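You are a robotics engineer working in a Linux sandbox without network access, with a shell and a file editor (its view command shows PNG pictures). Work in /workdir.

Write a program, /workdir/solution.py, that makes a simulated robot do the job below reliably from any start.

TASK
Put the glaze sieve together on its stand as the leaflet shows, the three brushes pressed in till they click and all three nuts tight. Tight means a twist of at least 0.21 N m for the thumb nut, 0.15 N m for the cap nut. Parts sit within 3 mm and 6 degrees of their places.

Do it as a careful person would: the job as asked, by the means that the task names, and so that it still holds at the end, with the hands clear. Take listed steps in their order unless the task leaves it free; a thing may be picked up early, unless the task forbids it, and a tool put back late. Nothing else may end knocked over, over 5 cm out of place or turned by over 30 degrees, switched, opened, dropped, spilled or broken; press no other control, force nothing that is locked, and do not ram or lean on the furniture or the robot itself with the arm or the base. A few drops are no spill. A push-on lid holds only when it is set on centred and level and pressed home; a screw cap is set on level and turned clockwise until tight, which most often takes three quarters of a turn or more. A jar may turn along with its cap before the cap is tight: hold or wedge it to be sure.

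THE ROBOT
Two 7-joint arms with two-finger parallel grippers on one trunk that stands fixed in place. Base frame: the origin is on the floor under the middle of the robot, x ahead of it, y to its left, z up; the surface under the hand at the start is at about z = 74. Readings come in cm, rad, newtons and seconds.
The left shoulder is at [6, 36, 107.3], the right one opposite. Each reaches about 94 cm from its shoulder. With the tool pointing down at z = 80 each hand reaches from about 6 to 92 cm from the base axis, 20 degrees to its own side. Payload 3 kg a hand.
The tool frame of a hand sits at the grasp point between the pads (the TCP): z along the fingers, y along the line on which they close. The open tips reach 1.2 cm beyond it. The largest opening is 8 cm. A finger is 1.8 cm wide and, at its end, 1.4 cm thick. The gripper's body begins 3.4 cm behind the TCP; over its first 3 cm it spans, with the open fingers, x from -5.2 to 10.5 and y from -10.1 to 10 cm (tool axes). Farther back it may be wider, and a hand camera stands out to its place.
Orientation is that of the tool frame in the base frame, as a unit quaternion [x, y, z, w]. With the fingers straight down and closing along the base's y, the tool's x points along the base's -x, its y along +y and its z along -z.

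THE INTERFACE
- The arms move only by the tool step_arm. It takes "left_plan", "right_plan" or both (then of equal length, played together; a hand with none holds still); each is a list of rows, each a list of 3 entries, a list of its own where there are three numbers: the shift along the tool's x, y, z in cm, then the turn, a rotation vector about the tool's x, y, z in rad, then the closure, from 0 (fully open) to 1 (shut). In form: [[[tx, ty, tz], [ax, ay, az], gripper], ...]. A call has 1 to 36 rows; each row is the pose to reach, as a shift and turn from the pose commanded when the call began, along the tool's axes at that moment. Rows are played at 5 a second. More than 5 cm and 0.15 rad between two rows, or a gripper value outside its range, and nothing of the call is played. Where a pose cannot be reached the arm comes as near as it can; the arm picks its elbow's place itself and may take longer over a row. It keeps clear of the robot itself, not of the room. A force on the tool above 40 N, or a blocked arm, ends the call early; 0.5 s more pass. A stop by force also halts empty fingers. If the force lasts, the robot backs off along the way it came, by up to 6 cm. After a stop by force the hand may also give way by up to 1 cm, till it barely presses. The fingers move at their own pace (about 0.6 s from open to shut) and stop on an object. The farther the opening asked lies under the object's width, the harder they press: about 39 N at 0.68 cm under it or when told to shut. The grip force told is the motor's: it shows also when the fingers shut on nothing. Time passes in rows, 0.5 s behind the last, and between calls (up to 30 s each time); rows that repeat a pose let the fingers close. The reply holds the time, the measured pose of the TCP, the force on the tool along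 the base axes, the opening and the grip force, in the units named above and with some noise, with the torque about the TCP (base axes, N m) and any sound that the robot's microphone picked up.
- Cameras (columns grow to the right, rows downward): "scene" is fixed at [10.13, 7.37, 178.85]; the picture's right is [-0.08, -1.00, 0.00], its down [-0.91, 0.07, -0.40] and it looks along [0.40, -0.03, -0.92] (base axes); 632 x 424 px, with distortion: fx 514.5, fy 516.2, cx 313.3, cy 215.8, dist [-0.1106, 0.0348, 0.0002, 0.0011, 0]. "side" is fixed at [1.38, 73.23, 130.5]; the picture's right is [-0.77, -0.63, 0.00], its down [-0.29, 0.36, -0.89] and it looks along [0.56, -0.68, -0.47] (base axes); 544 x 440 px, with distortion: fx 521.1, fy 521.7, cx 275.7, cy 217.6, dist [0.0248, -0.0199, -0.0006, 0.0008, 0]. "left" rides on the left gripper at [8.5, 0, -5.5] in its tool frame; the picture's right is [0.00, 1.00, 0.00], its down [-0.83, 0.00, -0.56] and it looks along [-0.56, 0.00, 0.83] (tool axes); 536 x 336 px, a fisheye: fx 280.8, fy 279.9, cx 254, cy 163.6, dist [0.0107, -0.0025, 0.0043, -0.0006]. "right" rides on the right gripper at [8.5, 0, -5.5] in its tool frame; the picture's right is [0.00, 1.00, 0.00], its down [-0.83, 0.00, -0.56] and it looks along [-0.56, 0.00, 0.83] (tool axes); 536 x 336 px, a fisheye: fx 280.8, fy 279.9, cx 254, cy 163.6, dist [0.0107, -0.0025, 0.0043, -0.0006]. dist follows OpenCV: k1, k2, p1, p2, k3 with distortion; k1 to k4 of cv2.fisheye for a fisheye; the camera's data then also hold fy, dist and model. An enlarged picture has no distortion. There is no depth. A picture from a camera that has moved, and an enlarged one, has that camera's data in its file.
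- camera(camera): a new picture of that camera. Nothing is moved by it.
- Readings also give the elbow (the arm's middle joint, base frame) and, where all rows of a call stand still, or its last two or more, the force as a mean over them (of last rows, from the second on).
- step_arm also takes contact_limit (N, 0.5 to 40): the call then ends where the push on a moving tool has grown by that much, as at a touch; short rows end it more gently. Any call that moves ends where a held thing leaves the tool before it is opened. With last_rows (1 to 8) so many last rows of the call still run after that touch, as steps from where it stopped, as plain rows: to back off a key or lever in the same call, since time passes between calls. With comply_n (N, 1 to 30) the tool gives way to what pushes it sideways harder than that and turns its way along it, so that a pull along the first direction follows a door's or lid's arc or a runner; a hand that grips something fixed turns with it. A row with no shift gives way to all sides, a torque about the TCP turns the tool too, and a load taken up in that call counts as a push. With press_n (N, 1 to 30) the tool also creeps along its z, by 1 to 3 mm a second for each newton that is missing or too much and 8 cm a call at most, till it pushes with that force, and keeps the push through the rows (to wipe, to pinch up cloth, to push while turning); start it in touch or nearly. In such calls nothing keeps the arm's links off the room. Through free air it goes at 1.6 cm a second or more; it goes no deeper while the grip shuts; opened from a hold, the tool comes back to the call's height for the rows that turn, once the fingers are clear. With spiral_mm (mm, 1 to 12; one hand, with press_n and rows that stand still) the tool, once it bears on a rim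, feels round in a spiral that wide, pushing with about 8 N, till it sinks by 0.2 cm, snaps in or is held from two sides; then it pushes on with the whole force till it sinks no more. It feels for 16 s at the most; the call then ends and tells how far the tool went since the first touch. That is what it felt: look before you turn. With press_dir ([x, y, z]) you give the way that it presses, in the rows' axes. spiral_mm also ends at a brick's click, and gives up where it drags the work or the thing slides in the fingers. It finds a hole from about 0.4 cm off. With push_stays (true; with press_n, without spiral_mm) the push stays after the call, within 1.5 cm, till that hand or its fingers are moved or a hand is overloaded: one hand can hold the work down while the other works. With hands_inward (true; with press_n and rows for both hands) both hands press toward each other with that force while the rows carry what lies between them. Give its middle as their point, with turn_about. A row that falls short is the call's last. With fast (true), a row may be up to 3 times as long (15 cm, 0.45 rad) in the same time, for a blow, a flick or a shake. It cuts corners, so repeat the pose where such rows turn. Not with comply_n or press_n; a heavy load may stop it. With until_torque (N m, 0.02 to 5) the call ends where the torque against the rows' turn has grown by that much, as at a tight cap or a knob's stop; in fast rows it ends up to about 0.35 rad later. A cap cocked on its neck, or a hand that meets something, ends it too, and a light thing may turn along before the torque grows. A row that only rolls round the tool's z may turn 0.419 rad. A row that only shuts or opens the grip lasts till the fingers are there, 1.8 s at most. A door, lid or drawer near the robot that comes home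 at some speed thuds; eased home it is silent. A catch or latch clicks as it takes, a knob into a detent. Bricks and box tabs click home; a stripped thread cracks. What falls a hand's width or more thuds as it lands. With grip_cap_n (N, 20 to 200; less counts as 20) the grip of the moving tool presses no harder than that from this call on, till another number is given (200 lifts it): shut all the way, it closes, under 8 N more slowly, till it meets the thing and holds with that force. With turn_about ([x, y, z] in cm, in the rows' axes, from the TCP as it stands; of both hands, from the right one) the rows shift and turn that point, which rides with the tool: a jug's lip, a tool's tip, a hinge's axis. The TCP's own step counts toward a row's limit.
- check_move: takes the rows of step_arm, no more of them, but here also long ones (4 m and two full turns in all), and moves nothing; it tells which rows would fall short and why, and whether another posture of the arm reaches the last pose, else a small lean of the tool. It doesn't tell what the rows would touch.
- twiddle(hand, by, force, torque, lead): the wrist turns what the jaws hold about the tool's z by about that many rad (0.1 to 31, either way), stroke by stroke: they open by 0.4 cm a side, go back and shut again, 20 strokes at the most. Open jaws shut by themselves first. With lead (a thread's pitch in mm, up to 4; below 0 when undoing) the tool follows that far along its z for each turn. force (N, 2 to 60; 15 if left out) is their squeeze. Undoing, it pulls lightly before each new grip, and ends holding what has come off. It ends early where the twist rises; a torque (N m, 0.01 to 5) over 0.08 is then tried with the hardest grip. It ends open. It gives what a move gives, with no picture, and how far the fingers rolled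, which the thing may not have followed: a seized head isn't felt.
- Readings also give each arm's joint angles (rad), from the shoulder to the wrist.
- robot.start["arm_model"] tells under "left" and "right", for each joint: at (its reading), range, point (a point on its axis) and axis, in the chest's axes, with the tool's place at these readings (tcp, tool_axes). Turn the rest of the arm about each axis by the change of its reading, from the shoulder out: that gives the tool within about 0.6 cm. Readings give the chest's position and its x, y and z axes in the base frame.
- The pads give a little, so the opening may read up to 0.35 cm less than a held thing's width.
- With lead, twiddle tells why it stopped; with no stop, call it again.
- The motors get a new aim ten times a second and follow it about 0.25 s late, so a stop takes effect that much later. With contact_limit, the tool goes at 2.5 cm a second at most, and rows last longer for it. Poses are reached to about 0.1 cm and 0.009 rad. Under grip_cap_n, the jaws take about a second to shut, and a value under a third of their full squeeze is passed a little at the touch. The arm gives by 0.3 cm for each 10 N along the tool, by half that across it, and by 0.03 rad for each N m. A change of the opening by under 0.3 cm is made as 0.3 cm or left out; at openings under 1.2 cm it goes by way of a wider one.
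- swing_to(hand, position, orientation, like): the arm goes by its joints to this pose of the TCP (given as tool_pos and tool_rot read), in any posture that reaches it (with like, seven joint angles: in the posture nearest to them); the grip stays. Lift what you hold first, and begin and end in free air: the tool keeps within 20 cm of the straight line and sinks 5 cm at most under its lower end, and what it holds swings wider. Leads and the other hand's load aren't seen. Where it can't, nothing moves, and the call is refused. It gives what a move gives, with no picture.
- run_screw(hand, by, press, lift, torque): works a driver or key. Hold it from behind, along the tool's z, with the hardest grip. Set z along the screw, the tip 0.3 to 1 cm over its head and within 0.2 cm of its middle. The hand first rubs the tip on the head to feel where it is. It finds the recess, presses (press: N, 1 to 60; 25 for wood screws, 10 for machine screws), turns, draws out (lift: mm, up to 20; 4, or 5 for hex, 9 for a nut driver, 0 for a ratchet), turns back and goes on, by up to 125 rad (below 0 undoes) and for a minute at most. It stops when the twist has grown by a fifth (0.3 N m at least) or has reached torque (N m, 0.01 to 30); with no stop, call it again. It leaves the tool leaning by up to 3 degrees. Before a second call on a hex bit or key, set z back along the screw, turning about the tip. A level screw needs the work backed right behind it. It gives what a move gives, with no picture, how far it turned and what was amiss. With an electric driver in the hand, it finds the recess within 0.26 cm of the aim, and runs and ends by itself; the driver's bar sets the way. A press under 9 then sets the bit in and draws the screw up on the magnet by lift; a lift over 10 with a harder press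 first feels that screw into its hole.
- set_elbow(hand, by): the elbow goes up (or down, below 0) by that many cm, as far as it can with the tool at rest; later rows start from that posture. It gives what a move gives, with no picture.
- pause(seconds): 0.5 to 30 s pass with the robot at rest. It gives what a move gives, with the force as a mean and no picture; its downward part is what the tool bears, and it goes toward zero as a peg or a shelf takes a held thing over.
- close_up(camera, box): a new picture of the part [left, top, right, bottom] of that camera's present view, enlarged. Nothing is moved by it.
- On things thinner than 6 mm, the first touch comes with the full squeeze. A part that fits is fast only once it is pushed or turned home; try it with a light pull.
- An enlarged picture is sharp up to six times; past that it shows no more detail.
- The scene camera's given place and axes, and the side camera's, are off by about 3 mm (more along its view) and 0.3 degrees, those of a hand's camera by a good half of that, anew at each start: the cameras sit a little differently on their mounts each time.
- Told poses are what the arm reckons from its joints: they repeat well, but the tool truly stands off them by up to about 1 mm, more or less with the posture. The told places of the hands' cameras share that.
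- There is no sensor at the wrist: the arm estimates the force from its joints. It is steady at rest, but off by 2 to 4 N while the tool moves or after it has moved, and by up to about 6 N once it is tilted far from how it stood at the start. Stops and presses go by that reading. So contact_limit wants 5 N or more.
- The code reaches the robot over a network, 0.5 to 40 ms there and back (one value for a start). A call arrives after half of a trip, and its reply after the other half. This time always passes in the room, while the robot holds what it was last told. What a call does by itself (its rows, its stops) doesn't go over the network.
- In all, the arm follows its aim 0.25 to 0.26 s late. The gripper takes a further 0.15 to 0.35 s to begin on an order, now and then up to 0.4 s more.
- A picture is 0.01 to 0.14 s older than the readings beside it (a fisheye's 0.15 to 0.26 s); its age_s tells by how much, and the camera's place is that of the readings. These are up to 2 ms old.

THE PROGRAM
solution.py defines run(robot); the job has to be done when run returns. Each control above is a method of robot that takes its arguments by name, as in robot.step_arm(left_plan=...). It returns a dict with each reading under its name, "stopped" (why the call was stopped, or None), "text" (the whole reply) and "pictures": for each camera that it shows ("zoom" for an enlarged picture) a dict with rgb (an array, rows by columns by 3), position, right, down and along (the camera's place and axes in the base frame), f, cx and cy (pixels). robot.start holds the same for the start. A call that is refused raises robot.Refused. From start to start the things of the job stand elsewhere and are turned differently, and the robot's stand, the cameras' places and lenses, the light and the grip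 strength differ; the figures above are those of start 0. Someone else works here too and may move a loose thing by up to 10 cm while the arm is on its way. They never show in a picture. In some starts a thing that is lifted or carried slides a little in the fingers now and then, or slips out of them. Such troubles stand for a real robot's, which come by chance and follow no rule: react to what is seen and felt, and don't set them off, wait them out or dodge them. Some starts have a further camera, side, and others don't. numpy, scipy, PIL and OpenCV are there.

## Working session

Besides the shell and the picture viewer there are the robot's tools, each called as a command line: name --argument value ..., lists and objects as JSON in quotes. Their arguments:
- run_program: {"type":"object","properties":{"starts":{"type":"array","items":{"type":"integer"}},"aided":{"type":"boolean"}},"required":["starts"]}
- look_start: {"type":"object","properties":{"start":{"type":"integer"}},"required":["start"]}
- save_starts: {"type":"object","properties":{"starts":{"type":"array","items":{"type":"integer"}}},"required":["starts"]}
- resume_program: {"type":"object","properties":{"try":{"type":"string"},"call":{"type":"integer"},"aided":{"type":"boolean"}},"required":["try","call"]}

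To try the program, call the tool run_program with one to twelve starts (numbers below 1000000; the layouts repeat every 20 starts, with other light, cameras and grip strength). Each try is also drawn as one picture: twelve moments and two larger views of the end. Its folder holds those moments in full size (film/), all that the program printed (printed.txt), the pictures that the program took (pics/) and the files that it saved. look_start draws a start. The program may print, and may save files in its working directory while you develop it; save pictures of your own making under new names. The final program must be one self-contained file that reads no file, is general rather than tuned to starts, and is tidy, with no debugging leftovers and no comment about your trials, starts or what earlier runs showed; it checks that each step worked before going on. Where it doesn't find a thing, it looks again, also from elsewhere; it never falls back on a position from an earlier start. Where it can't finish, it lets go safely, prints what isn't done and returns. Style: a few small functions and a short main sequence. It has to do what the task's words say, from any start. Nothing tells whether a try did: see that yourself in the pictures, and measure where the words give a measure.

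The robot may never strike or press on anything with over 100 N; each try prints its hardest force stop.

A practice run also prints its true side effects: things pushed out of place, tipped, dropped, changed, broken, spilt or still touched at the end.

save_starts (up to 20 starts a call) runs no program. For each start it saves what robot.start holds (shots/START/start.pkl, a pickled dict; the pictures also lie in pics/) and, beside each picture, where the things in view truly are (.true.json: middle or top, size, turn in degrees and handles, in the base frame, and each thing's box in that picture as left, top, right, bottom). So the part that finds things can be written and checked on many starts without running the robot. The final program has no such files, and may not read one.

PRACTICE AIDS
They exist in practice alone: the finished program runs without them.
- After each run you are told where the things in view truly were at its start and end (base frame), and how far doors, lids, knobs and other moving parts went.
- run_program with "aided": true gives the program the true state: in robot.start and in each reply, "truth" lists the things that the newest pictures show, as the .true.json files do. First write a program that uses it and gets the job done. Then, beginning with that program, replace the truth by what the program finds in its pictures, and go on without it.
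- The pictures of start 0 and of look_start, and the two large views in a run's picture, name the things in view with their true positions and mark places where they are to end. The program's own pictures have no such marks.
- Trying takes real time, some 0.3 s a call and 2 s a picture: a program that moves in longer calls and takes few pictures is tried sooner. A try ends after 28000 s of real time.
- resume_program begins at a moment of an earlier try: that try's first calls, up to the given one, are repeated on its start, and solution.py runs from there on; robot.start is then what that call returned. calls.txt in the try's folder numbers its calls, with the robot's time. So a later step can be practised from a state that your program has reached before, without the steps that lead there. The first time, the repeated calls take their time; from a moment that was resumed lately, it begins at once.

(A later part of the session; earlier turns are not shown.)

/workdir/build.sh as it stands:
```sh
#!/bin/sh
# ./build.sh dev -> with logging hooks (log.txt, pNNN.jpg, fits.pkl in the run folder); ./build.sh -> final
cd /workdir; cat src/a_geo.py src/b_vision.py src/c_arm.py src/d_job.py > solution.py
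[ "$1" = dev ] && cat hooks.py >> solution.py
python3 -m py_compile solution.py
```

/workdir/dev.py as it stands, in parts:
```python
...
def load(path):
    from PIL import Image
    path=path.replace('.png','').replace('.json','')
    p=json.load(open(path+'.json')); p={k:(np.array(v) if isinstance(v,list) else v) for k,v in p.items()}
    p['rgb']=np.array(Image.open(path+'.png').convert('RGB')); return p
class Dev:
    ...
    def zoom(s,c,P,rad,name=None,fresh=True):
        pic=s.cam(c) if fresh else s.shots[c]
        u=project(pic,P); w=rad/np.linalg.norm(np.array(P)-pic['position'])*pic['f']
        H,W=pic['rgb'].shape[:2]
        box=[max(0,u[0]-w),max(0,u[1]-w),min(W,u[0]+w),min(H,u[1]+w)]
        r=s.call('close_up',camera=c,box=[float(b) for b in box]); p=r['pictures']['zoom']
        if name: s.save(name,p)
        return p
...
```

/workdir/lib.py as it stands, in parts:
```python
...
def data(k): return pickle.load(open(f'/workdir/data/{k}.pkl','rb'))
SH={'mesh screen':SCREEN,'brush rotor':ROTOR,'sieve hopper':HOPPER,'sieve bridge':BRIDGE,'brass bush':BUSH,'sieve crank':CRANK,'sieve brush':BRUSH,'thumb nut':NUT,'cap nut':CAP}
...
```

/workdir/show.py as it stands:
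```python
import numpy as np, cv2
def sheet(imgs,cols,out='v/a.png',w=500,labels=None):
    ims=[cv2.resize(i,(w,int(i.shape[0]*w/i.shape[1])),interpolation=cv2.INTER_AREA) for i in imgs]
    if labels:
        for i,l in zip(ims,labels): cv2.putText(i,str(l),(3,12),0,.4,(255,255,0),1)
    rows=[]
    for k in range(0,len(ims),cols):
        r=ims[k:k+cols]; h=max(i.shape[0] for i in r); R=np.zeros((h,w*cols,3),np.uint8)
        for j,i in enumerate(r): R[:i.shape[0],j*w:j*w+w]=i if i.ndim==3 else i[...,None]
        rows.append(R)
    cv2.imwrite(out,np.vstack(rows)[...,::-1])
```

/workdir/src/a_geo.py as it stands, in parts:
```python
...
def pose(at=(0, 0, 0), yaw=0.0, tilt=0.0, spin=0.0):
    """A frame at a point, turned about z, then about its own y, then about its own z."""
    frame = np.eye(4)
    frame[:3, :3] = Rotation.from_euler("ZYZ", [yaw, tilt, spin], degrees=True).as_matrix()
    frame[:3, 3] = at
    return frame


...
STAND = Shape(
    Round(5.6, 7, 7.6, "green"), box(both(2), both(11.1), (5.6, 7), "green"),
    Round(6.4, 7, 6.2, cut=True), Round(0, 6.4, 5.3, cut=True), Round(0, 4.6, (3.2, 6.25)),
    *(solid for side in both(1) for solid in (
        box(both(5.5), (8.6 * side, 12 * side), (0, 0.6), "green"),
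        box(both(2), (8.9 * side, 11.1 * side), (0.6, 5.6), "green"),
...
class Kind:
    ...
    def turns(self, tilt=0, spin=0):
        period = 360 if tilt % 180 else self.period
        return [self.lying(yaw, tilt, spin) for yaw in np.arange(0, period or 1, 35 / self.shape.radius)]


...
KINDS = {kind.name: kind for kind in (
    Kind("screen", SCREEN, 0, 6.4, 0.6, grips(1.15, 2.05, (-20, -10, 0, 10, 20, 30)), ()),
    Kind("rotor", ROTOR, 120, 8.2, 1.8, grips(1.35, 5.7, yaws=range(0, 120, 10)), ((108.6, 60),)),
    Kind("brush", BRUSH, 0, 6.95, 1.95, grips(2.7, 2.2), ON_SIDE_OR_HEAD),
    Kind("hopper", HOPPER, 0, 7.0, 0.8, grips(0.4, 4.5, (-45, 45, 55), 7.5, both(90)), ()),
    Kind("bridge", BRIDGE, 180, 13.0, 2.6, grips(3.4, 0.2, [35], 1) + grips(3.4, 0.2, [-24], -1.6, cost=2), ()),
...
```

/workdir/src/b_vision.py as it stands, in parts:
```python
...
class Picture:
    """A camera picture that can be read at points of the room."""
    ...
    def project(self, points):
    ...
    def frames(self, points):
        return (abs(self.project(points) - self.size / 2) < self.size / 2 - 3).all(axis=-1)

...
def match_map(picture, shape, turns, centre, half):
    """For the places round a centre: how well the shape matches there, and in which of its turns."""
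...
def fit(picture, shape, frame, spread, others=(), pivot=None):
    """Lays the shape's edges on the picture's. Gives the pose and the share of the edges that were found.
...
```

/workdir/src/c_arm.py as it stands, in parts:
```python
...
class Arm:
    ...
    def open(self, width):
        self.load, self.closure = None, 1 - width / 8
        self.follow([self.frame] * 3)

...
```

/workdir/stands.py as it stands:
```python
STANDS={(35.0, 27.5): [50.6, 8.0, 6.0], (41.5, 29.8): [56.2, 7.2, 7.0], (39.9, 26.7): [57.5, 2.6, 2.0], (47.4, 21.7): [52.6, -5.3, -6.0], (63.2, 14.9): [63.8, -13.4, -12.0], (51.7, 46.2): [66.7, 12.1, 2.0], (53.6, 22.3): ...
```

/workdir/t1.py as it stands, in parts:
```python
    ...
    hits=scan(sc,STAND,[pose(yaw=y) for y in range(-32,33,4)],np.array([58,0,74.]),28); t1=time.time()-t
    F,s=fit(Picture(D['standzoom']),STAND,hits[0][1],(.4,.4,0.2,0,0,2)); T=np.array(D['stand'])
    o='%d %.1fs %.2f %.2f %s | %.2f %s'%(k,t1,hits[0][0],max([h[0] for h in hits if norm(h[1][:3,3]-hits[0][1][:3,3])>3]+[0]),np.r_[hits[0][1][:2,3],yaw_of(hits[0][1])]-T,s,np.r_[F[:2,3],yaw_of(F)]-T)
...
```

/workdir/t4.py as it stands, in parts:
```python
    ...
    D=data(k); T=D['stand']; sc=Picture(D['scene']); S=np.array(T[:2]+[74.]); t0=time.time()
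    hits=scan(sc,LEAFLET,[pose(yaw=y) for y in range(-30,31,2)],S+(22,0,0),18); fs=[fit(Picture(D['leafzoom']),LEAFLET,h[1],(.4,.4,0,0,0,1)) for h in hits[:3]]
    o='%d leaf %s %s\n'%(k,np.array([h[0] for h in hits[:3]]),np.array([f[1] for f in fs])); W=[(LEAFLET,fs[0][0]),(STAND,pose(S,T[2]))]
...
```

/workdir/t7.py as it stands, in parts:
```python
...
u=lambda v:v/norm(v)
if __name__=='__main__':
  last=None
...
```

run_program --starts '[22,27,30,31,32,34,36,37,39,35]' --aided true

```text
start 22: the program crashed; ended at 9 s after 22 calls; force stops 0; side effects: none; picture: runs/024_start22/film.png
truly, at the start (base frame, cm): mesh screen middle [39.9, 26.7, 75.8], turned -170.0 degrees; brush rotor middle [43.0, -15.5, 78.9], turned -30.0 degrees; sieve hopper middle [60.2, 35.0, 77.0], turned -56.0 degrees; sieve bridge middle [70.0, -24.0, 74.6], turned -88.0 degrees; brass bush middle [58.6, -13.0, 75.1], turned -155.0 degrees; sieve crank middle [51.3, -35.2, 76.3], turned 98.0 degrees; sieve brush middle [81.4, -28.4, 75.7], turned -111.0 degrees; sieve brush middle [75.6, -15.1, 75.7], turned 36.0 degrees; sieve brush middle [79.8, -22.2, 75.7], turned -157.0 degrees; thumb nut middle [72.9, 1.0, 74.7], turned -166.0 degrees; thumb nut middle [62.9, -20.4, 74.7], turned -136.0 degrees; cap nut middle [45.3, 5.1, 74.9], turned 92.0 degrees; catch bowl middle [57.5, 2.6, 76.3], turned 2.0 degrees
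truly, at the end (base frame, cm): mesh screen middle [39.9, 26.7, 75.8], turned -170.0 degrees; brush rotor middle [43.0, -15.5, 78.9], turned -30.0 degrees; sieve hopper middle [60.2, 35.0, 77.0], turned -56.0 degrees; sieve bridge middle [70.0, -24.0, 74.6], turned -88.0 degrees; brass bush middle [58.6, -13.0, 75.1], turned -155.0 degrees; sieve crank middle [51.3, -35.2, 76.3], turned 98.0 degrees; sieve brush middle [81.4, -28.4, 75.7], turned -111.0 degrees; sieve brush middle [75.6, -15.1, 75.7], turned 36.0 degrees; sieve brush middle [79.8, -22.2, 75.7], turned -157.0 degrees; thumb nut middle [72.9, 1.0, 74.7], turned -166.0 degrees; thumb nut middle [62.9, -20.4, 74.7], turned -136.0 degrees; cap nut middle [45.3, 5.1, 74.9], turned 92.0 degrees
Traceback (most recent call last):
  File "solution.py", line 1208, in run
    c=[t for t in T if t['name']=='catch bowl'][0]['centre']
      ~~~~~~~~~~~~~~~~~~~~~~~~~~~~~~~~~~~~~~~~~^^^
IndexError: list index out of range

start 27: the program crashed; ended at 10 s after 22 calls; force stops 0; side effects: none; picture: runs/024_start27/film.png
truly, at the start (base frame, cm): mesh screen middle [38.6, 37.7, 75.8], turned 13.0 degrees; brush rotor middle [43.6, -11.4, 78.9], turned -125.0 degrees; sieve hopper middle [56.8, 35.4, 77.0], turned -95.0 degrees; sieve bridge middle [53.6, -14.3, 74.6], turned -96.0 degrees; brass bush middle [39.2, -25.9, 75.1], turned -158.0 degrees; sieve crank middle [68.8, -19.2, 76.3], turned -177.0 degrees; sieve brush middle [30.6, -25.4, 75.7], turned 155.0 degrees; sieve brush middle [42.1, 2.2, 75.7], turned 151.0 degrees; sieve brush middle [69.0, -11.9, 75.7], turned -54.0 degrees; thumb nut middle [61.5, -2.0, 74.7], turned 43.0 degrees; thumb nut middle [60.5,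 5.2, 74.7], turned 128.0 degrees; cap nut middle [65.1, 22.6, 74.9], turned -103.0 degrees; catch bowl middle [50.7, 12.3, 76.3], turned -1.0 degrees; leaflet middle [78.1, 14.9, 87.3], turned -90.0 degrees
truly, at the end (base frame, cm): mesh screen middle [38.6, 37.7, 75.8], turned 13.0 degrees; brush rotor middle [43.6, -11.4, 78.9], turned -125.0 degrees; sieve hopper middle [56.8, 35.4, 77.0], turned -95.0 degrees; sieve bridge middle [53.6, -14.3, 74.6], turned -96.0 degrees; brass bush middle [39.2, -25.9, 75.1], turned -158.0 degrees; sieve crank middle [68.8, -19.2, 76.3], turned -177.0 degrees; sieve brush middle [30.6, -25.4, 75.7], turned 155.0 degrees; sieve brush middle [42.1, 2.2, 75.7], turned 151.0 degrees; sieve brush middle [69.0, -11.9, 75.7], turned -54.0 degrees; thumb nut middle [61.5, -2.0, 74.7], turned 43.0 degrees; thumb nut middle [60.5, 5.2, 74.7], turned 128.0 degrees; cap nut middle [65.1, 22.6, 74.9], turned -103.0 degrees
Traceback (most recent call last):
  File "solution.py", line 1208, in run
    c=[t for t in T if t['name']=='catch bowl'][0]['centre']
      ~~~~~~~~~~~~~~~~~~~~~~~~~~~~~~~~~~~~~~~~~^^^
IndexError: list index out of range

start 30: the program crashed; ended at 10 s after 22 calls; force stops 0; side effects: none; picture: runs/024_start30/film.png
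truly, at the start (base frame, cm): mesh screen middle [49.1, 31.5, 75.8], turned -13.0 degrees; brush rotor middle [39.4, -20.0, 78.9], turned 61.0 degrees; sieve hopper middle [67.1, 18.9, 77.0], turned -16.0 degrees; sieve bridge middle [61.4, -20.9, 74.6], turned -180.0 degrees; brass bush middle [47.3, -26.6, 75.1], turned 155.0 degrees; sieve crank middle [72.9, -38.3, 76.3], turned -152.0 degrees; sieve brush middle [48.7, -32.1, 75.7], turned -120.0 degrees; sieve brush middle [72.4, -1.8, 75.7], turned -143.0 degrees; sieve brush middle [62.8, -38.3, 75.7], turned 79.0 degrees; thumb nut middle [44.0, 8.4, 74.7], turned 161.0 degrees; thumb nut middle [43.2, 1.0, 74.7], turned 123.0 degrees; cap nut middle [68.8, 4.2, 74.9], turned -27.0 degrees; catch bowl middle [57.4, -2.3, 76.3], turned -11.0 degrees
truly, at the end (base frame, cm): mesh screen middle [49.1, 31.5, 75.8], turned -13.0 degrees; brush rotor middle [39.4, -20.0, 78.9], turned 61.0 degrees; sieve hopper middle [67.1, 18.9, 77.0], turned -16.0 degrees; sieve bridge middle [61.4, -20.9, 74.6], turned -180.0 degrees; brass bush middle [47.3, -26.6, 75.1], turned 155.0 degrees; sieve crank middle [72.9, -38.3, 76.3], turned -152.0 degrees; sieve brush middle [48.7, -32.1, 75.7], turned -120.0 degrees; sieve brush middle [72.4, -1.8, 75.7], turned -143.0 degrees; sieve brush middle [62.8, -38.3, 75.7], turned 79.0 degrees; thumb nut middle [44.0, 8.4, 74.7], turned 161.0 degrees; thumb nut middle [43.2, 1.0, 74.7], turned 123.0 degrees; cap nut middle [68.8, 4.2, 74.9], turned -27.0 degrees
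Traceback (most recent call last):
  File "solution.py", line 1208, in run
    c=[t for t in T if t['name']=='catch bowl'][0]['centre']
      ~~~~~~~~~~~~~~~~~~~~~~~~~~~~~~~~~~~~~~~~~^^^
IndexError: list index out of range

start 31: the program crashed; ended at 9 s after 22 calls; force stops 0; side effects: none; picture: runs/024_start31/film.png
truly, at the start (base frame, cm): mesh screen middle [48.5, 24.3, 75.8], turned -4.0 degrees; brush rotor middle [54.7, -33.2, 78.9], turned 140.0 degrees; sieve hopper middle [65.3, 28.7, 77.0], turned 99.0 degrees; sieve bridge middle [73.0, -24.2, 74.6], turned -53.0 degrees; brass bush middle [86.4, -18.4, 75.1], turned -94.0 degrees; sieve crank middle [52.4, -12.9, 76.3], turned -116.0 degrees; sieve brush middle [79.9, 18.5, 75.7], turned -163.0 degrees; sieve brush middle [53.3, 5.9, 75.7], turned -151.0 degrees; sieve brush middle [56.2, -21.0, 75.7], turned 47.0 degrees; thumb nut middle [42.3, 10.9, 74.7], turned -9.0 degrees; thumb nut middle [53.1, -1.5, 74.7], turned -179.0 degrees; cap nut middle [70.9, -8.6, 74.9], turned -55.0 degrees; catch bowl middle [63.0, 7.1, 76.3], turned 9.0 degrees
truly, at the end (base frame, cm): mesh screen middle [48.5, 24.3, 75.8], turned -4.0 degrees; brush rotor middle [54.7, -33.2, 78.9], turned 140.0 degrees; sieve hopper middle [65.3, 28.7, 77.0], turned 99.0 degrees; sieve bridge middle [73.0, -24.2, 74.6], turned -53.0 degrees; brass bush middle [86.4, -18.4, 75.1], turned -94.0 degrees; sieve crank middle [52.4, -12.9, 76.3], turned -116.0 degrees; sieve brush middle [79.9, 18.5, 75.7], turned -163.0 degrees; sieve brush middle [53.3, 5.9, 75.7], turned -151.0 degrees; sieve brush middle [56.2, -21.0, 75.7], turned 47.0 degrees; thumb nut middle [42.3, 10.9, 74.7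], turned -9.0 degrees; thumb nut middle [53.1, -1.5, 74.7], turned -179.0 degrees; cap nut middle [70.9, -8.6, 74.9], turned -55.0 degrees
Traceback (most recent call last):
  File "solution.py", line 1208, in run
    c=[t for t in T if t['name']=='catch bowl'][0]['centre']
      ~~~~~~~~~~~~~~~~~~~~~~~~~~~~~~~~~~~~~~~~~^^^
IndexError: list index out of range

start 32: the program crashed; ended at 11 s after 22 calls; force stops 0; side effects: none; picture: runs/024_start32/film.png
truly, at the start (base frame, cm): mesh screen middle [46.8, 28.5, 75.8], turned -151.0 degrees; brush rotor middle [40.3, -24.5, 78.9], turned -163.0 degrees; sieve hopper middle [66.3, 26.1, 77.0], turned 101.0 degrees; sieve bridge middle [75.4, -34.6, 74.6], turned -91.0 degrees; brass bush middle [47.2, -15.2, 75.1], turned -61.0 degrees; sieve crank middle [66.9, -29.4, 76.3], turned -20.0 degrees; sieve brush middle [73.4, -6.1, 75.7], turned 167.0 degrees; sieve brush middle [50.2, -25.7, 75.7], turned -34.0 degrees; sieve brush middle [55.0, -41.2, 75.7], turned 84.0 degrees; thumb nut middle [72.8, -0.6, 74.7], turned -18.0 degrees; thumb nut middle [41.8, -9.9, 74.7], turned -85.0 degrees; cap nut middle [49.5, -36.6, 74.9], turned 130.0 degrees; catch bowl middle [61.0, -2.1, 76.3], turned -3.0 degrees
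truly, at the end (base frame, cm): mesh screen middle [46.8, 28.5, 75.8], turned -151.0 degrees; brush rotor middle [40.3, -24.5, 78.9], turned -163.0 degrees; sieve hopper middle [66.3, 26.1, 77.0], turned 101.0 degrees; sieve bridge middle [75.4, -34.6, 74.6], turned -91.0 degrees; brass bush middle [47.2, -15.2, 75.1], turned -61.0 degrees; sieve crank middle [66.9, -29.4, 76.3], turned -20.0 degrees; sieve brush middle [73.4, -6.1, 75.7], turned 167.0 degrees; sieve brush middle [50.2, -25.7, 75.7], turned -34.0 degrees; sieve brush middle [55.0, -41.2, 75.7], turned 84.0 degrees; thumb nut middle [72.8, -0.6, 74.7], turned -18.0 degrees; thumb nut middle [41.8, -9.9, 74.7], turned -85.0 degrees; cap nut middle [49.5, -36.6, 74.9], turned 130.0 degrees
Traceback (most recent call last):
  File "solution.py", line 1208, in run
    c=[t for t in T if t['name']=='catch bowl'][0]['centre']
      ~~~~~~~~~~~~~~~~~~~~~~~~~~~~~~~~~~~~~~~~~^^^
IndexError: list index out of range

start 34: the program crashed; ended at 10 s after 22 calls; force stops 0; side effects: none; picture: runs/024_start34/film.png
truly, at the start (base frame, cm): mesh screen middle [44.5, 14.5, 75.8], turned -178.0 degrees; brush rotor middle [59.9, -35.8, 78.9], turned -89.0 degrees; sieve hopper middle [66.1, 24.3, 77.0], turned -72.0 degrees; sieve bridge middle [68.3, -14.7, 74.6], turned -87.0 degrees; brass bush middle [41.8, -22.0, 75.1], turned 135.0 degrees; sieve crank middle [43.9, -39.0, 76.3], turned -46.0 degrees; sieve brush middle [41.6, -16.2, 75.7], turned 31.0 degrees; sieve brush middle [68.8, -31.0, 75.7], turned 61.0 degrees; sieve brush middle [41.1, -28.0, 75.7], turned 112.0 degrees; thumb nut middle [59.1, 10.1, 74.7], turned 8.0 degrees; thumb nut middle [32.5, -28.1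, 74.7], turned 67.0 degrees; cap nut middle [34.1, -15.4, 74.9], turned 8.0 degrees; catch bowl middle [54.9, -9.2, 76.3], turned -9.0 degrees
truly, at the end (base frame, cm): mesh screen middle [44.5, 14.5, 75.8], turned -178.0 degrees; brush rotor middle [59.9, -35.8, 78.9], turned -89.0 degrees; sieve hopper middle [66.1, 24.3, 77.0], turned -72.0 degrees; sieve bridge middle [68.3, -14.7, 74.6], turned -87.0 degrees; brass bush middle [41.8, -22.0, 75.1], turned 135.0 degrees; sieve crank middle [43.9, -39.0, 76.3], turned -46.0 degrees; sieve brush middle [41.6, -16.2, 75.7], turned 31.0 degrees; sieve brush middle [68.8, -31.0, 75.7], turned 61.0 degrees; sieve brush middle [41.1, -28.0, 75.7], turned 112.0 degrees; thumb nut middle [59.1, 10.1, 74.7], turned 8.0 degrees; thumb nut middle [32.5, -28.1, 74.7], turned 67.0 degrees; cap nut middle [34.1, -15.4, 74.9], turned 8.0 degrees
Traceback (most recent call last):
  File "solution.py", line 1208, in run
    c=[t for t in T if t['name']=='catch bowl'][0]['centre']
      ~~~~~~~~~~~~~~~~~~~~~~~~~~~~~~~~~~~~~~~~~^^^
IndexError: list index out of range

start 36: the program crashed; ended at 10 s after 22 calls; force stops 0; side effects: none; picture: runs/024_start36/film.png
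truly, at the start (base frame, cm): mesh screen middle [36.8, 13.2, 75.8], turned 1.0 degrees; brush rotor middle [33.0, -23.1, 78.9], turned 126.0 degrees; sieve hopper middle [57.1, 23.2, 77.0], turned 9.0 degrees; sieve bridge middle [67.4, -14.8, 74.6], turned 86.0 degrees; brass bush middle [56.1, -24.8, 75.1], turned -145.0 degrees; sieve crank middle [63.0, -33.8, 76.3], turned 60.0 degrees; sieve brush middle [57.4, -18.4, 75.7], turned -10.0 degrees; sieve brush middle [43.9, -41.6, 75.7], turned -79.0 degrees; sieve brush middle [43.0, -25.5, 75.7], turned 127.0 degrees; thumb nut middle [67.6, 3.3, 74.7], turned 141.0 degrees; thumb nut middle [32.0, 2.7, 74.7], turned -166.0 degrees; cap nut middle [48.6, -19.8, 74.9], turned -1.0 degrees; leaflet middle [82.6, -8.0, 87.3], turned -93.0 degrees; catch bowl middle [51.3, -3.1, 76.3], turned -6.0 degrees
truly, at the end (base frame, cm): mesh screen middle [36.8, 13.2, 75.8], turned 1.0 degrees; brush rotor middle [33.0, -23.1, 78.9], turned 126.0 degrees; sieve hopper middle [57.1, 23.2, 77.0], turned 9.0 degrees; sieve bridge middle [67.4, -14.8, 74.6], turned 86.0 degrees; brass bush middle [56.1, -24.8, 75.1], turned -145.0 degrees; sieve crank middle [63.0, -33.8, 76.3], turned 60.0 degrees; sieve brush middle [57.4, -18.4, 75.7], turned -10.0 degrees; sieve brush middle [43.9, -41.6, 75.7], turned -79.0 degrees; sieve brush middle [43.0, -25.5, 75.7], turned 127.0 degrees; thumb nut middle [67.6, 3.3, 74.7], turned 141.0 degrees; thumb nut middle [32.0, 2.7, 74.7], turned -166.0 degrees; cap nut middle [48.6, -19.8, 74.9], turned -1.0 degrees
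Traceback (most recent call last):
  File "solution.py", line 1208, in run
    c=[t for t in T if t['name']=='catch bowl'][0]['centre']
      ~~~~~~~~~~~~~~~~~~~~~~~~~~~~~~~~~~~~~~~~~^^^
IndexError: list index out of range

start 37: the program crashed; ended at 10 s after 22 calls; force stops 0; side effects: none; picture: runs/024_start37/film.png
truly, at the start (base frame, cm): mesh screen middle [47.1, 36.3, 75.8], turned -146.0 degrees; brush rotor middle [60.0, -21.3, 78.9], turned -82.0 degrees; sieve hopper middle [68.0, 32.5, 77.0], turned -64.0 degrees; sieve bridge middle [76.5, -12.4, 74.6], turned -87.0 degrees; brass bush middle [48.1, -13.3, 75.1], turned 168.0 degrees; sieve crank middle [73.9, 15.2, 76.3], turned 68.0 degrees; sieve brush middle [72.9, 2.8, 75.7], turned -67.0 degrees; sieve brush middle [43.9, 12.0, 75.7], turned 98.0 degrees; sieve brush middle [71.1, -11.8, 75.7], turned 149.0 degrees; thumb nut middle [49.5, 3.8, 74.7], turned 76.0 degrees; thumb nut middle [54.2, -12.8, 74.7], turned 169.0 degrees; cap nut middle [55.0, -5.6, 74.9], turned 163.0 degrees; catch bowl middle [62.9, 13.0, 76.3], turned 3.0 degrees
truly, at the end (base frame, cm): mesh screen middle [47.1, 36.3, 75.8], turned -146.0 degrees; brush rotor middle [60.0, -21.3, 78.9], turned -82.0 degrees; sieve hopper middle [68.0, 32.5, 77.0], turned -64.0 degrees; sieve bridge middle [76.5, -12.4, 74.6], turned -87.0 degrees; brass bush middle [48.1, -13.3, 75.1], turned 168.0 degrees; sieve crank middle [73.9, 15.2, 76.3], turned 68.0 degrees; sieve brush middle [72.9, 2.8, 75.7], turned -67.0 degrees; sieve brush middle [43.9, 12.0, 75.7], turned 98.0 degrees; sieve brush middle [71.1, -11.8, 75.7], turned 149.0 degrees; thumb nut middle [49.5, 3.8, 74.7], turned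 76.0 degrees; thumb nut middle [54.2, -12.8, 74.7], turned 169.0 degrees; cap nut middle [55.0, -5.6, 74.9], turned 163.0 degrees
Traceback (most recent call last):
  File "solution.py", line 1208, in run
    c=[t for t in T if t['name']=='catch bowl'][0]['centre']
      ~~~~~~~~~~~~~~~~~~~~~~~~~~~~~~~~~~~~~~~~~^^^
IndexError: list index out of range

start 39: the program crashed; ended at 10 s after 22 calls; force stops 0; side effects: none; picture: runs/024_start39/film.png
truly, at the start (base frame, cm): mesh screen middle [45.5, 38.0, 75.8], turned -159.0 degrees; brush rotor middle [42.6, -32.4, 78.9], turned 173.0 degrees; sieve hopper middle [64.6, 28.4, 77.0], turned 66.0 degrees; sieve bridge middle [56.2, -34.8, 74.6], turned 87.0 degrees; brass bush middle [48.7, -14.2, 75.1], turned -137.0 degrees; sieve crank middle [43.8, -1.5, 76.3], turned 107.0 degrees; sieve brush middle [54.2, -8.3, 75.7], turned -50.0 degrees; sieve brush middle [79.7, -19.2, 75.7], turned -26.0 degrees; sieve brush middle [46.1, -24.2, 75.7], turned 86.0 degrees; thumb nut middle [42.2, -10.5, 74.7], turned -172.0 degrees; thumb nut middle [38.0, 9.9, 74.7], turned -161.0 degrees; cap nut middle [35.6, -10.5, 74.9], turned -138.0 degrees; catch bowl middle [55.4, 5.3, 76.3], turned -4.0 degrees
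truly, at the end (base frame, cm): mesh screen middle [45.5, 38.0, 75.8], turned -159.0 degrees; brush rotor middle [42.6, -32.4, 78.9], turned 173.0 degrees; sieve hopper middle [64.6, 28.4, 77.0], turned 66.0 degrees; sieve bridge middle [56.2, -34.8, 74.6], turned 87.0 degrees; brass bush middle [48.7, -14.2, 75.1], turned -137.0 degrees; sieve crank middle [43.8, -1.5, 76.3], turned 107.0 degrees; sieve brush middle [54.2, -8.3, 75.7], turned -50.0 degrees; sieve brush middle [79.7, -19.2, 75.7], turned -26.0 degrees; sieve brush middle [46.1, -24.2, 75.7], turned 86.0 degrees; thumb nut middle [42.2, -10.5, 74.7], turned -172.0 degrees; thumb nut middle [38.0, 9.9, 74.7], turned -161.0 degrees; cap nut middle [35.6, -10.5, 74.9], turned -138.0 degrees
Traceback (most recent call last):
  File "solution.py", line 1208, in run
    c=[t for t in T if t['name']=='catch bowl'][0]['centre']
      ~~~~~~~~~~~~~~~~~~~~~~~~~~~~~~~~~~~~~~~~~^^^
IndexError: list index out of range

start 35: the program crashed; ended at 10 s after 22 calls; force stops 0; side effects: none; picture: runs/024_start35/film.png
truly, at the start (base frame, cm): mesh screen middle [43.0, 28.6, 75.8], turned 159.0 degrees; brush rotor middle [38.4, -10.7, 78.9], turned 177.0 degrees; sieve hopper middle [63.3, 36.3, 77.0], turned 163.0 degrees; sieve bridge middle [60.8, -28.5, 74.6], turned 97.0 degrees; brass bush middle [26.4, -10.5, 75.1], turned 21.0 degrees; sieve crank middle [36.6, -32.2, 76.3], turned -66.0 degrees; sieve brush middle [59.8, 10.4, 75.7], turned 178.0 degrees; sieve brush middle [38.1, -18.3, 75.7], turned 76.0 degrees; sieve brush middle [52.9, -34.8, 75.7], turned 75.0 degrees; thumb nut middle [67.1, 6.7, 74.7], turned -101.0 degrees; thumb nut middle [61.3, -7.0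, 74.7], turned 1.0 degrees; cap nut middle [39.6, 5.2, 74.9], turned -119.0 degrees; catch bowl middle [51.8, -0.1, 76.3], turned -4.0 degrees; leaflet middle [82.2, -10.6, 87.3], turned -100.0 degrees
truly, at the end (base frame, cm): mesh screen middle [43.0, 28.6, 75.8], turned 159.0 degrees; brush rotor middle [38.4, -10.7, 78.9], turned 177.0 degrees; sieve hopper middle [63.3, 36.3, 77.0], turned 163.0 degrees; sieve bridge middle [60.8, -28.5, 74.6], turned 97.0 degrees; brass bush middle [26.4, -10.5, 75.1], turned 21.0 degrees; sieve crank middle [36.6, -32.2, 76.3], turned -66.0 degrees; sieve brush middle [59.8, 10.4, 75.7], turned 178.0 degrees; sieve brush middle [38.1, -18.3, 75.7], turned 76.0 degrees; sieve brush middle [52.9, -34.8, 75.7], turned 75.0 degrees; thumb nut middle [67.1, 6.7, 74.7], turned -101.0 degrees; thumb nut middle [61.3, -7.0, 74.7], turned 1.0 degrees; cap nut middle [39.6, 5.2, 74.9], turned -119.0 degrees
Traceback (most recent call last):
  File "solution.py", line 1208, in run
    c=[t for t in T if t['name']=='catch bowl'][0]['centre']
      ~~~~~~~~~~~~~~~~~~~~~~~~~~~~~~~~~~~~~~~~~^^^
IndexError: list index out of range
```

```bash
cd /workdir && ./build.sh dev; ls runs/024_start22/pics | tr '\n' ' ' | cut -c1-600; echo; cat runs/024_start22/pics/$(ls runs/024_start22/pics | grep zoom.json | head -1) | tr -d ' \n' | cut -c1-500; echo; ls shots | tr '\n' ' '; ls shots/2 shots/2/pics; grep -n "def load" -A6 dev.py; head -c 400 shots/2/pics/*scene.true.json | tr -d ' \n'; cat stands.py | head -30 | cut -c1-300
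```

```text
000_left.json 000_left.png 000_right.json 000_right.png 000_scene.json 000_scene.png 000_side.json 000_side.png 001_left.json 001_left.png 002_right.json 002_right.png 008_scene.json 008_scene.png 009_zoom.json 009_zoom.png 010_zoom.json 010_zoom.png 011_zoom.json 011_zoom.png 012_zoom.json 012_zoom.png 013_zoom.json 013_zoom.png 014_zoom.json 014_zoom.png 015_zoom.json 015_zoom.png 016_zoom.json 016_zoom.png 017_zoom.json 017_zoom.png 018_zoom.json 018_zoom.png 019_zoom.json 019_zoom.png 020_zoom.json 020_zoom.png 021_zoom.json 021_zoom.png 022_zoom.json 022_zoom.png 023_zoom.json 023_zoom.pn

{"position":[52.2,-9.35,190.51],"right":[0.9982,0.0607,0.0],"down":[0.0606,-0.9955,-0.0724],"along":[-0.0044,0.0723,-0.9974],"f":1422.5,"cx":576.4,"cy":-321.6,"age_s":0.135}

0 1 10 11 12 13 14 15 16 17 18 19 2 3 4 5 6 7 8 9 shots/2:
pics
start.pkl

shots/2/pics:
000_left.json
000_left.png
000_left.true.json
000_right.json
000_right.png
000_right.true.json
000_scene.json
000_scene.png
000_scene.true.json
000_side.json
000_side.png
000_side.true.json
29:def load(path):
30-    from PIL import Image
31-    path=path.replace('.png','').replace('.json','')
32-    p=json.load(open(path+'.json')); p={k:(np.array(v) if isinstance(v,list) else v) for k,v in p.items()}
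33-    p['rgb']=np.array(Image.open(path+'.png').convert('RGB')); return p
34-class Dev:
35-    def __init__(s,robot):
{"time_s":0.0,"things":[{"name":"meshscreen","centre":[39.9,26.7,75.8],"size":[12.2,12.2,3.6],"yaw":-170.0,"tilt":0,"foot_top_z":[74.0,77.6],"box":[194,249,239,293]},{"name":"brushrotor","centre":[43.0,-15.5,78.9],"size":[9.1,8.1,9.7],"yaw":-30.0,"tilt":0,"foot_top_z":[74.0,83.7],"box":[353,237,385,268]},{"name":"sievehopper","centre":[60.2,35.STANDS={(35.0, 27.5): [50.6, 8.0, 6.0], (41.5, 29.8): [56.2, 7.2, 7.0], (39.9, 26.7): [57.5, 2.6, 2.0], (47.4, 21.7): [52.6, -5.3, -6.0], (63.2, 14.9): [63.8, -13.4, -12.0], (51.7, 46.2): [66.7, 12.1, 2.0], (53.6, 22.3): [65.3, 4.1, -7.0], (38.6, 37.7): [50.7, 12.3, -1.0], (51.3, 29.7): [60.7, 13.2,
```

```bash
cd /workdir && python3 - <<'EOF'
from lib import *
ks=[22,27,30,31,32,34,35,36,37,39]
P=[load(f'runs/024_start{k}/pics/008_scene.png') for k in ks]
for k,p in zip(ks,P): print(k,p['position'],p['along'],p['f'],p['rgb'].shape,p.get('model'),load(f'runs/024_start{k}/pics/016_zoom.png')['rgb'].shape)
sheet([p['rgb'] for p in P],4,'v/a.png',380,[str(k) for k in ks])
EOF
```

```text
22 [ 52.2   -9.35 190.51] [-0.    0.07 -1.  ] 382.3 (424, 632, 3) radial (421, 632, 3)
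27 [  9.27  -3.11 182.35] [ 0.27  0.16 -0.95] 514.5 (424, 632, 3) radial (421, 632, 3)
30 [ 14.59   3.11 181.58] [ 0.36  0.02 -0.93] 472.4 (424, 632, 3) radial (421, 632, 3)
31 [ 20.9   10.49 180.43] [ 0.32 -0.1  -0.94] 408.3 (424, 632, 3) radial (421, 632, 3)
32 [ 31.4   18.75 186.99] [ 0.23 -0.16 -0.96] 496.5 (424, 632, 3) radial (421, 632, 3)
34 [ 23.44   6.74 186.5 ] [ 0.19 -0.15 -0.97] 394.6 (424, 632, 3) radial (421, 632, 3)
35 [ 21.84  24.01 187.56] [ 0.26 -0.25 -0.93] 514.5 (424, 632, 3) radial (421, 632, 3)
36 [  8.71  -5.24 181.65] [ 0.33 -0.04 -0.94] 451.6 (424, 632, 3) radial (421, 632, 3)
37 [ 32.34   6.35 182.28] [ 0.22  0.09 -0.97] 425.6 (424, 632, 3) radial (421, 632, 3)
39 [ 15.29  11.31 221.71] [ 0.25 -0.07 -0.97] 514.5 (424, 632, 3) radial (421, 632, 3)
```

View /workdir/v/a.png

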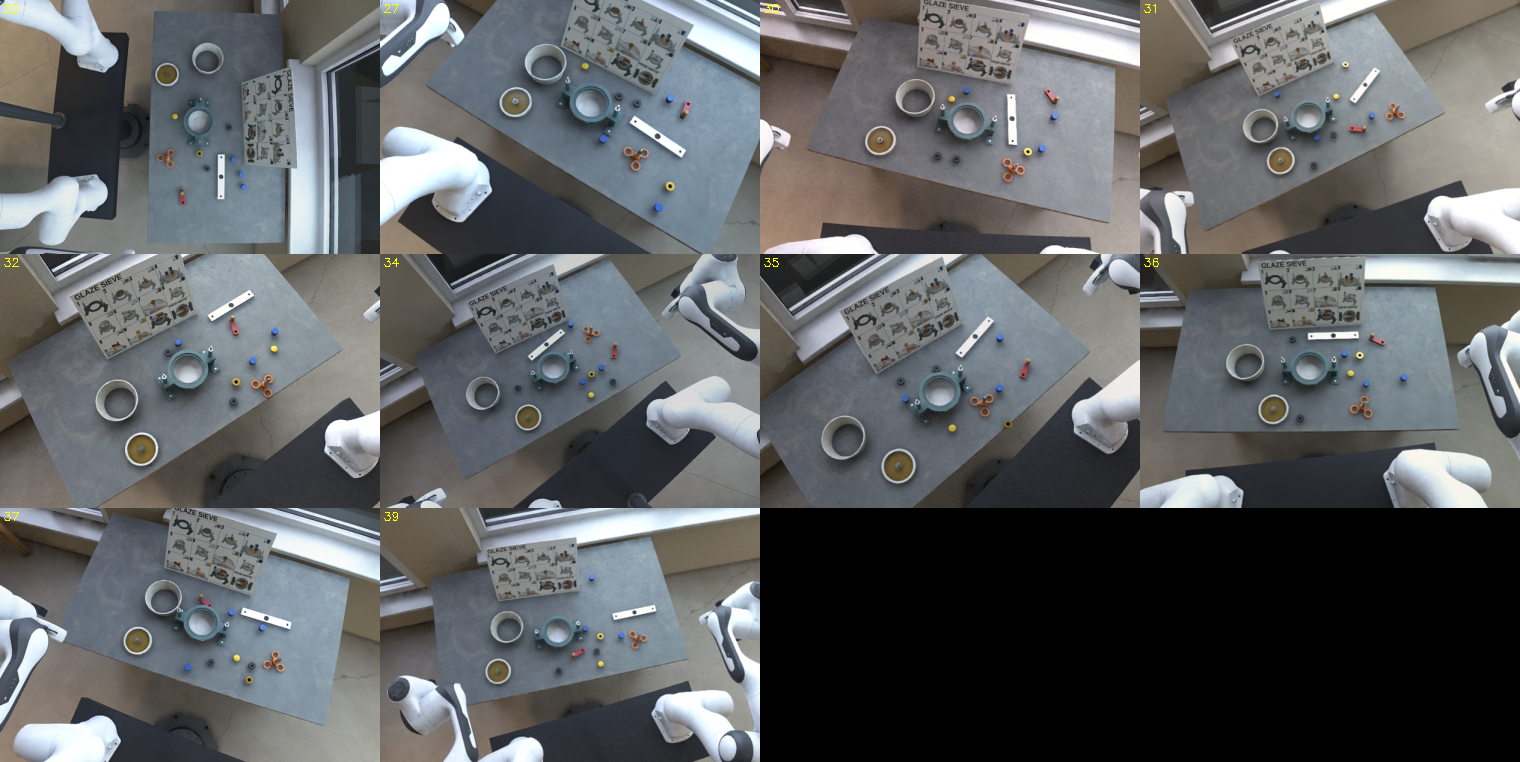

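```bash
cd /workdir && cat > bench1.py <<'EOF'
from lib import *
import json
from stands import STANDS
KN={'mesh screen':'screen','brush rotor':'rotor','sieve hopper':'hopper','sieve bridge':'bridge','brass bush':'bush','sieve crank':'crank','sieve brush':'brush','thumb nut':'thumb nut','cap nut':'cap nut'}
def layout(k):
    T=[]
    for f in glob.glob(f'/workdir/shots/{k%20}/pics/*.true.json'):
        for t in json.load(open(f))['things']:
            if t['name'] in SH and not any(t['name']==u['name'] and norm(np.subtract(t['centre'],u['centre']))<1 for u in T): T.append(t)
    if k%20 in K:
        for t in data(k%20)['truth']:
            if t['name'] in SH and not any(t['name']==u['name'] and norm(np.subtract(t['centre'],u['centre']))<1 for u in T): T.append(t)
    s=[t for t in T if t['name']=='mesh screen'][0]['centre']; st=STANDS[min(STANDS,key=lambda q:norm(np.subtract(q,s[:2])))]
    return T,pose((st[0],st[1],74),st[2])
def scene_set(k):
    if k in K: D=data(k); return D['scene'],[z for z in D['zoom']+[D['standzoom'],D['leafzoom']] if z is not None]
    return load(f'/workdir/runs/024_start{k}/pics/008_scene.png'),[load(f) for f in sorted(glob.glob(f'/workdir/runs/024_start{k}/pics/*zoom.png'))]
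ALL=K+[22,27,30,31,32,34,35,36,37,39]
def best_zoom(Z,c,r):
    ok=[]
    for z in Z:
        p=Picture(z)
        if p.frames(np.array(c)+[(r,r,0),(r,-r,0),(-r,r,0),(-r,-r,0)]).all(): ok.append(p)
    return min(ok,key=lambda p:norm(p.project(np.array(c))-p.size/2)) if ok else None
if __name__=='__main__':
    import lib
    cases=[]
    for k in ALL:
        T,S=layout(k); _,Z=scene_set(k)
        if len(T)<12: print(k,'only',len(T))
        for t in T:
            if t['name'] in('thumb nut','cap nut','brass bush','sieve brush'):
                p=best_zoom(Z,t['centre'],2)
                if p: cases.append((k,t,p,S))
    def ef(hp,loc,c):
        def f(rgb):
            light=np.log(rgb+25)
            if hp: light=light-0.8*cv2.GaussianBlur(light,(0,0),hp)
            slope=(cv2.Sobel(light,-1,1,0)+1j*cv2.Sobel(light,-1,0,1))/8; e=(abs(slope)**2).sum(axis=2)
            return (slope**2).sum(axis=2)/((cv2.dilate(e,np.ones((loc,loc))) if loc else e)+c**2)
        return f
    for cfg in [(0,0,.08),(0,3,.08),(2,0,.05),(2,3,.04)]:
        lib.edge_field=ef(*cfg); R={}
        for k,t,p,S in cases:
            kind=KINDS[KN[t['name']]]; c=np.r_[t['centre'][:2],74]
            if 'G' not in t:
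                try: t['G']=fit(p,kind.shape,pose(c),(.5,.5,0,0,0,0),[(STAND,S)])[0]
                except Trouble: t['G']=None
            if t['G'] is None: continue
            s,_=match_map(p,kind.shape,kind.turns(),t['G'][:3,3],12); m=s[11:14,11:14].max(); s[10:15,10:15]=0
            R.setdefault(kind.name,[]).append((m,m-s.max()))
        print(cfg)
        for n,r in R.items(): r=np.array(r); print('  ',n,np.percentile(r[:,0],[0,10,50]),np.percentile(r[:,1],[0,10,50]),(r[:,1]<0).sum())
EOF
OMP_NUM_THREADS=1 python3 bench1.py
```

```text
(0, 0, 0.08)
   bush [0.31 0.64 0.79] [-0.52 -0.08  0.32] 3
   brush [0.14 0.67 0.73] [-0.6   0.17  0.3 ] 5
   thumb nut [0.42 0.54 0.59] [-0.04 -0.02  0.06] 8
   cap nut [0.24 0.77 0.89] [-0.55  0.09  0.44] 2
(0, 3, 0.08)
   bush [0.19 0.41 0.56] [-0.43  0.03  0.31] 2
   brush [0.11 0.5  0.56] [-0.44  0.15  0.29] 5
   thumb nut [0.28 0.37 0.45] [-0.17  0.03  0.12] 2
   cap nut [0.18 0.58 0.74] [-0.51  0.16  0.46] 2
(2, 0, 0.05)
   bush [0.44 0.76 0.8 ] [-0.46  0.05  0.25] 2
   brush [0.04 0.74 0.8 ] [-0.76  0.2   0.3 ] 5
   thumb nut [0.34 0.54 0.63] [-0.26  0.04  0.14] 3
   cap nut [0.38 0.83 0.91] [-0.48  0.13  0.34] 2
(2, 3, 0.04)
   bush [0.2  0.51 0.56] [-0.45  0.12  0.27] 2
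   brush [0.04 0.54 0.6 ] [-0.55  0.16  0.26] 5
   thumb nut [0.16 0.38 0.46] [-0.29  0.05  0.16] 2
   cap nut [0.23 0.61 0.73] [-0.46  0.18  0.36] 2
```

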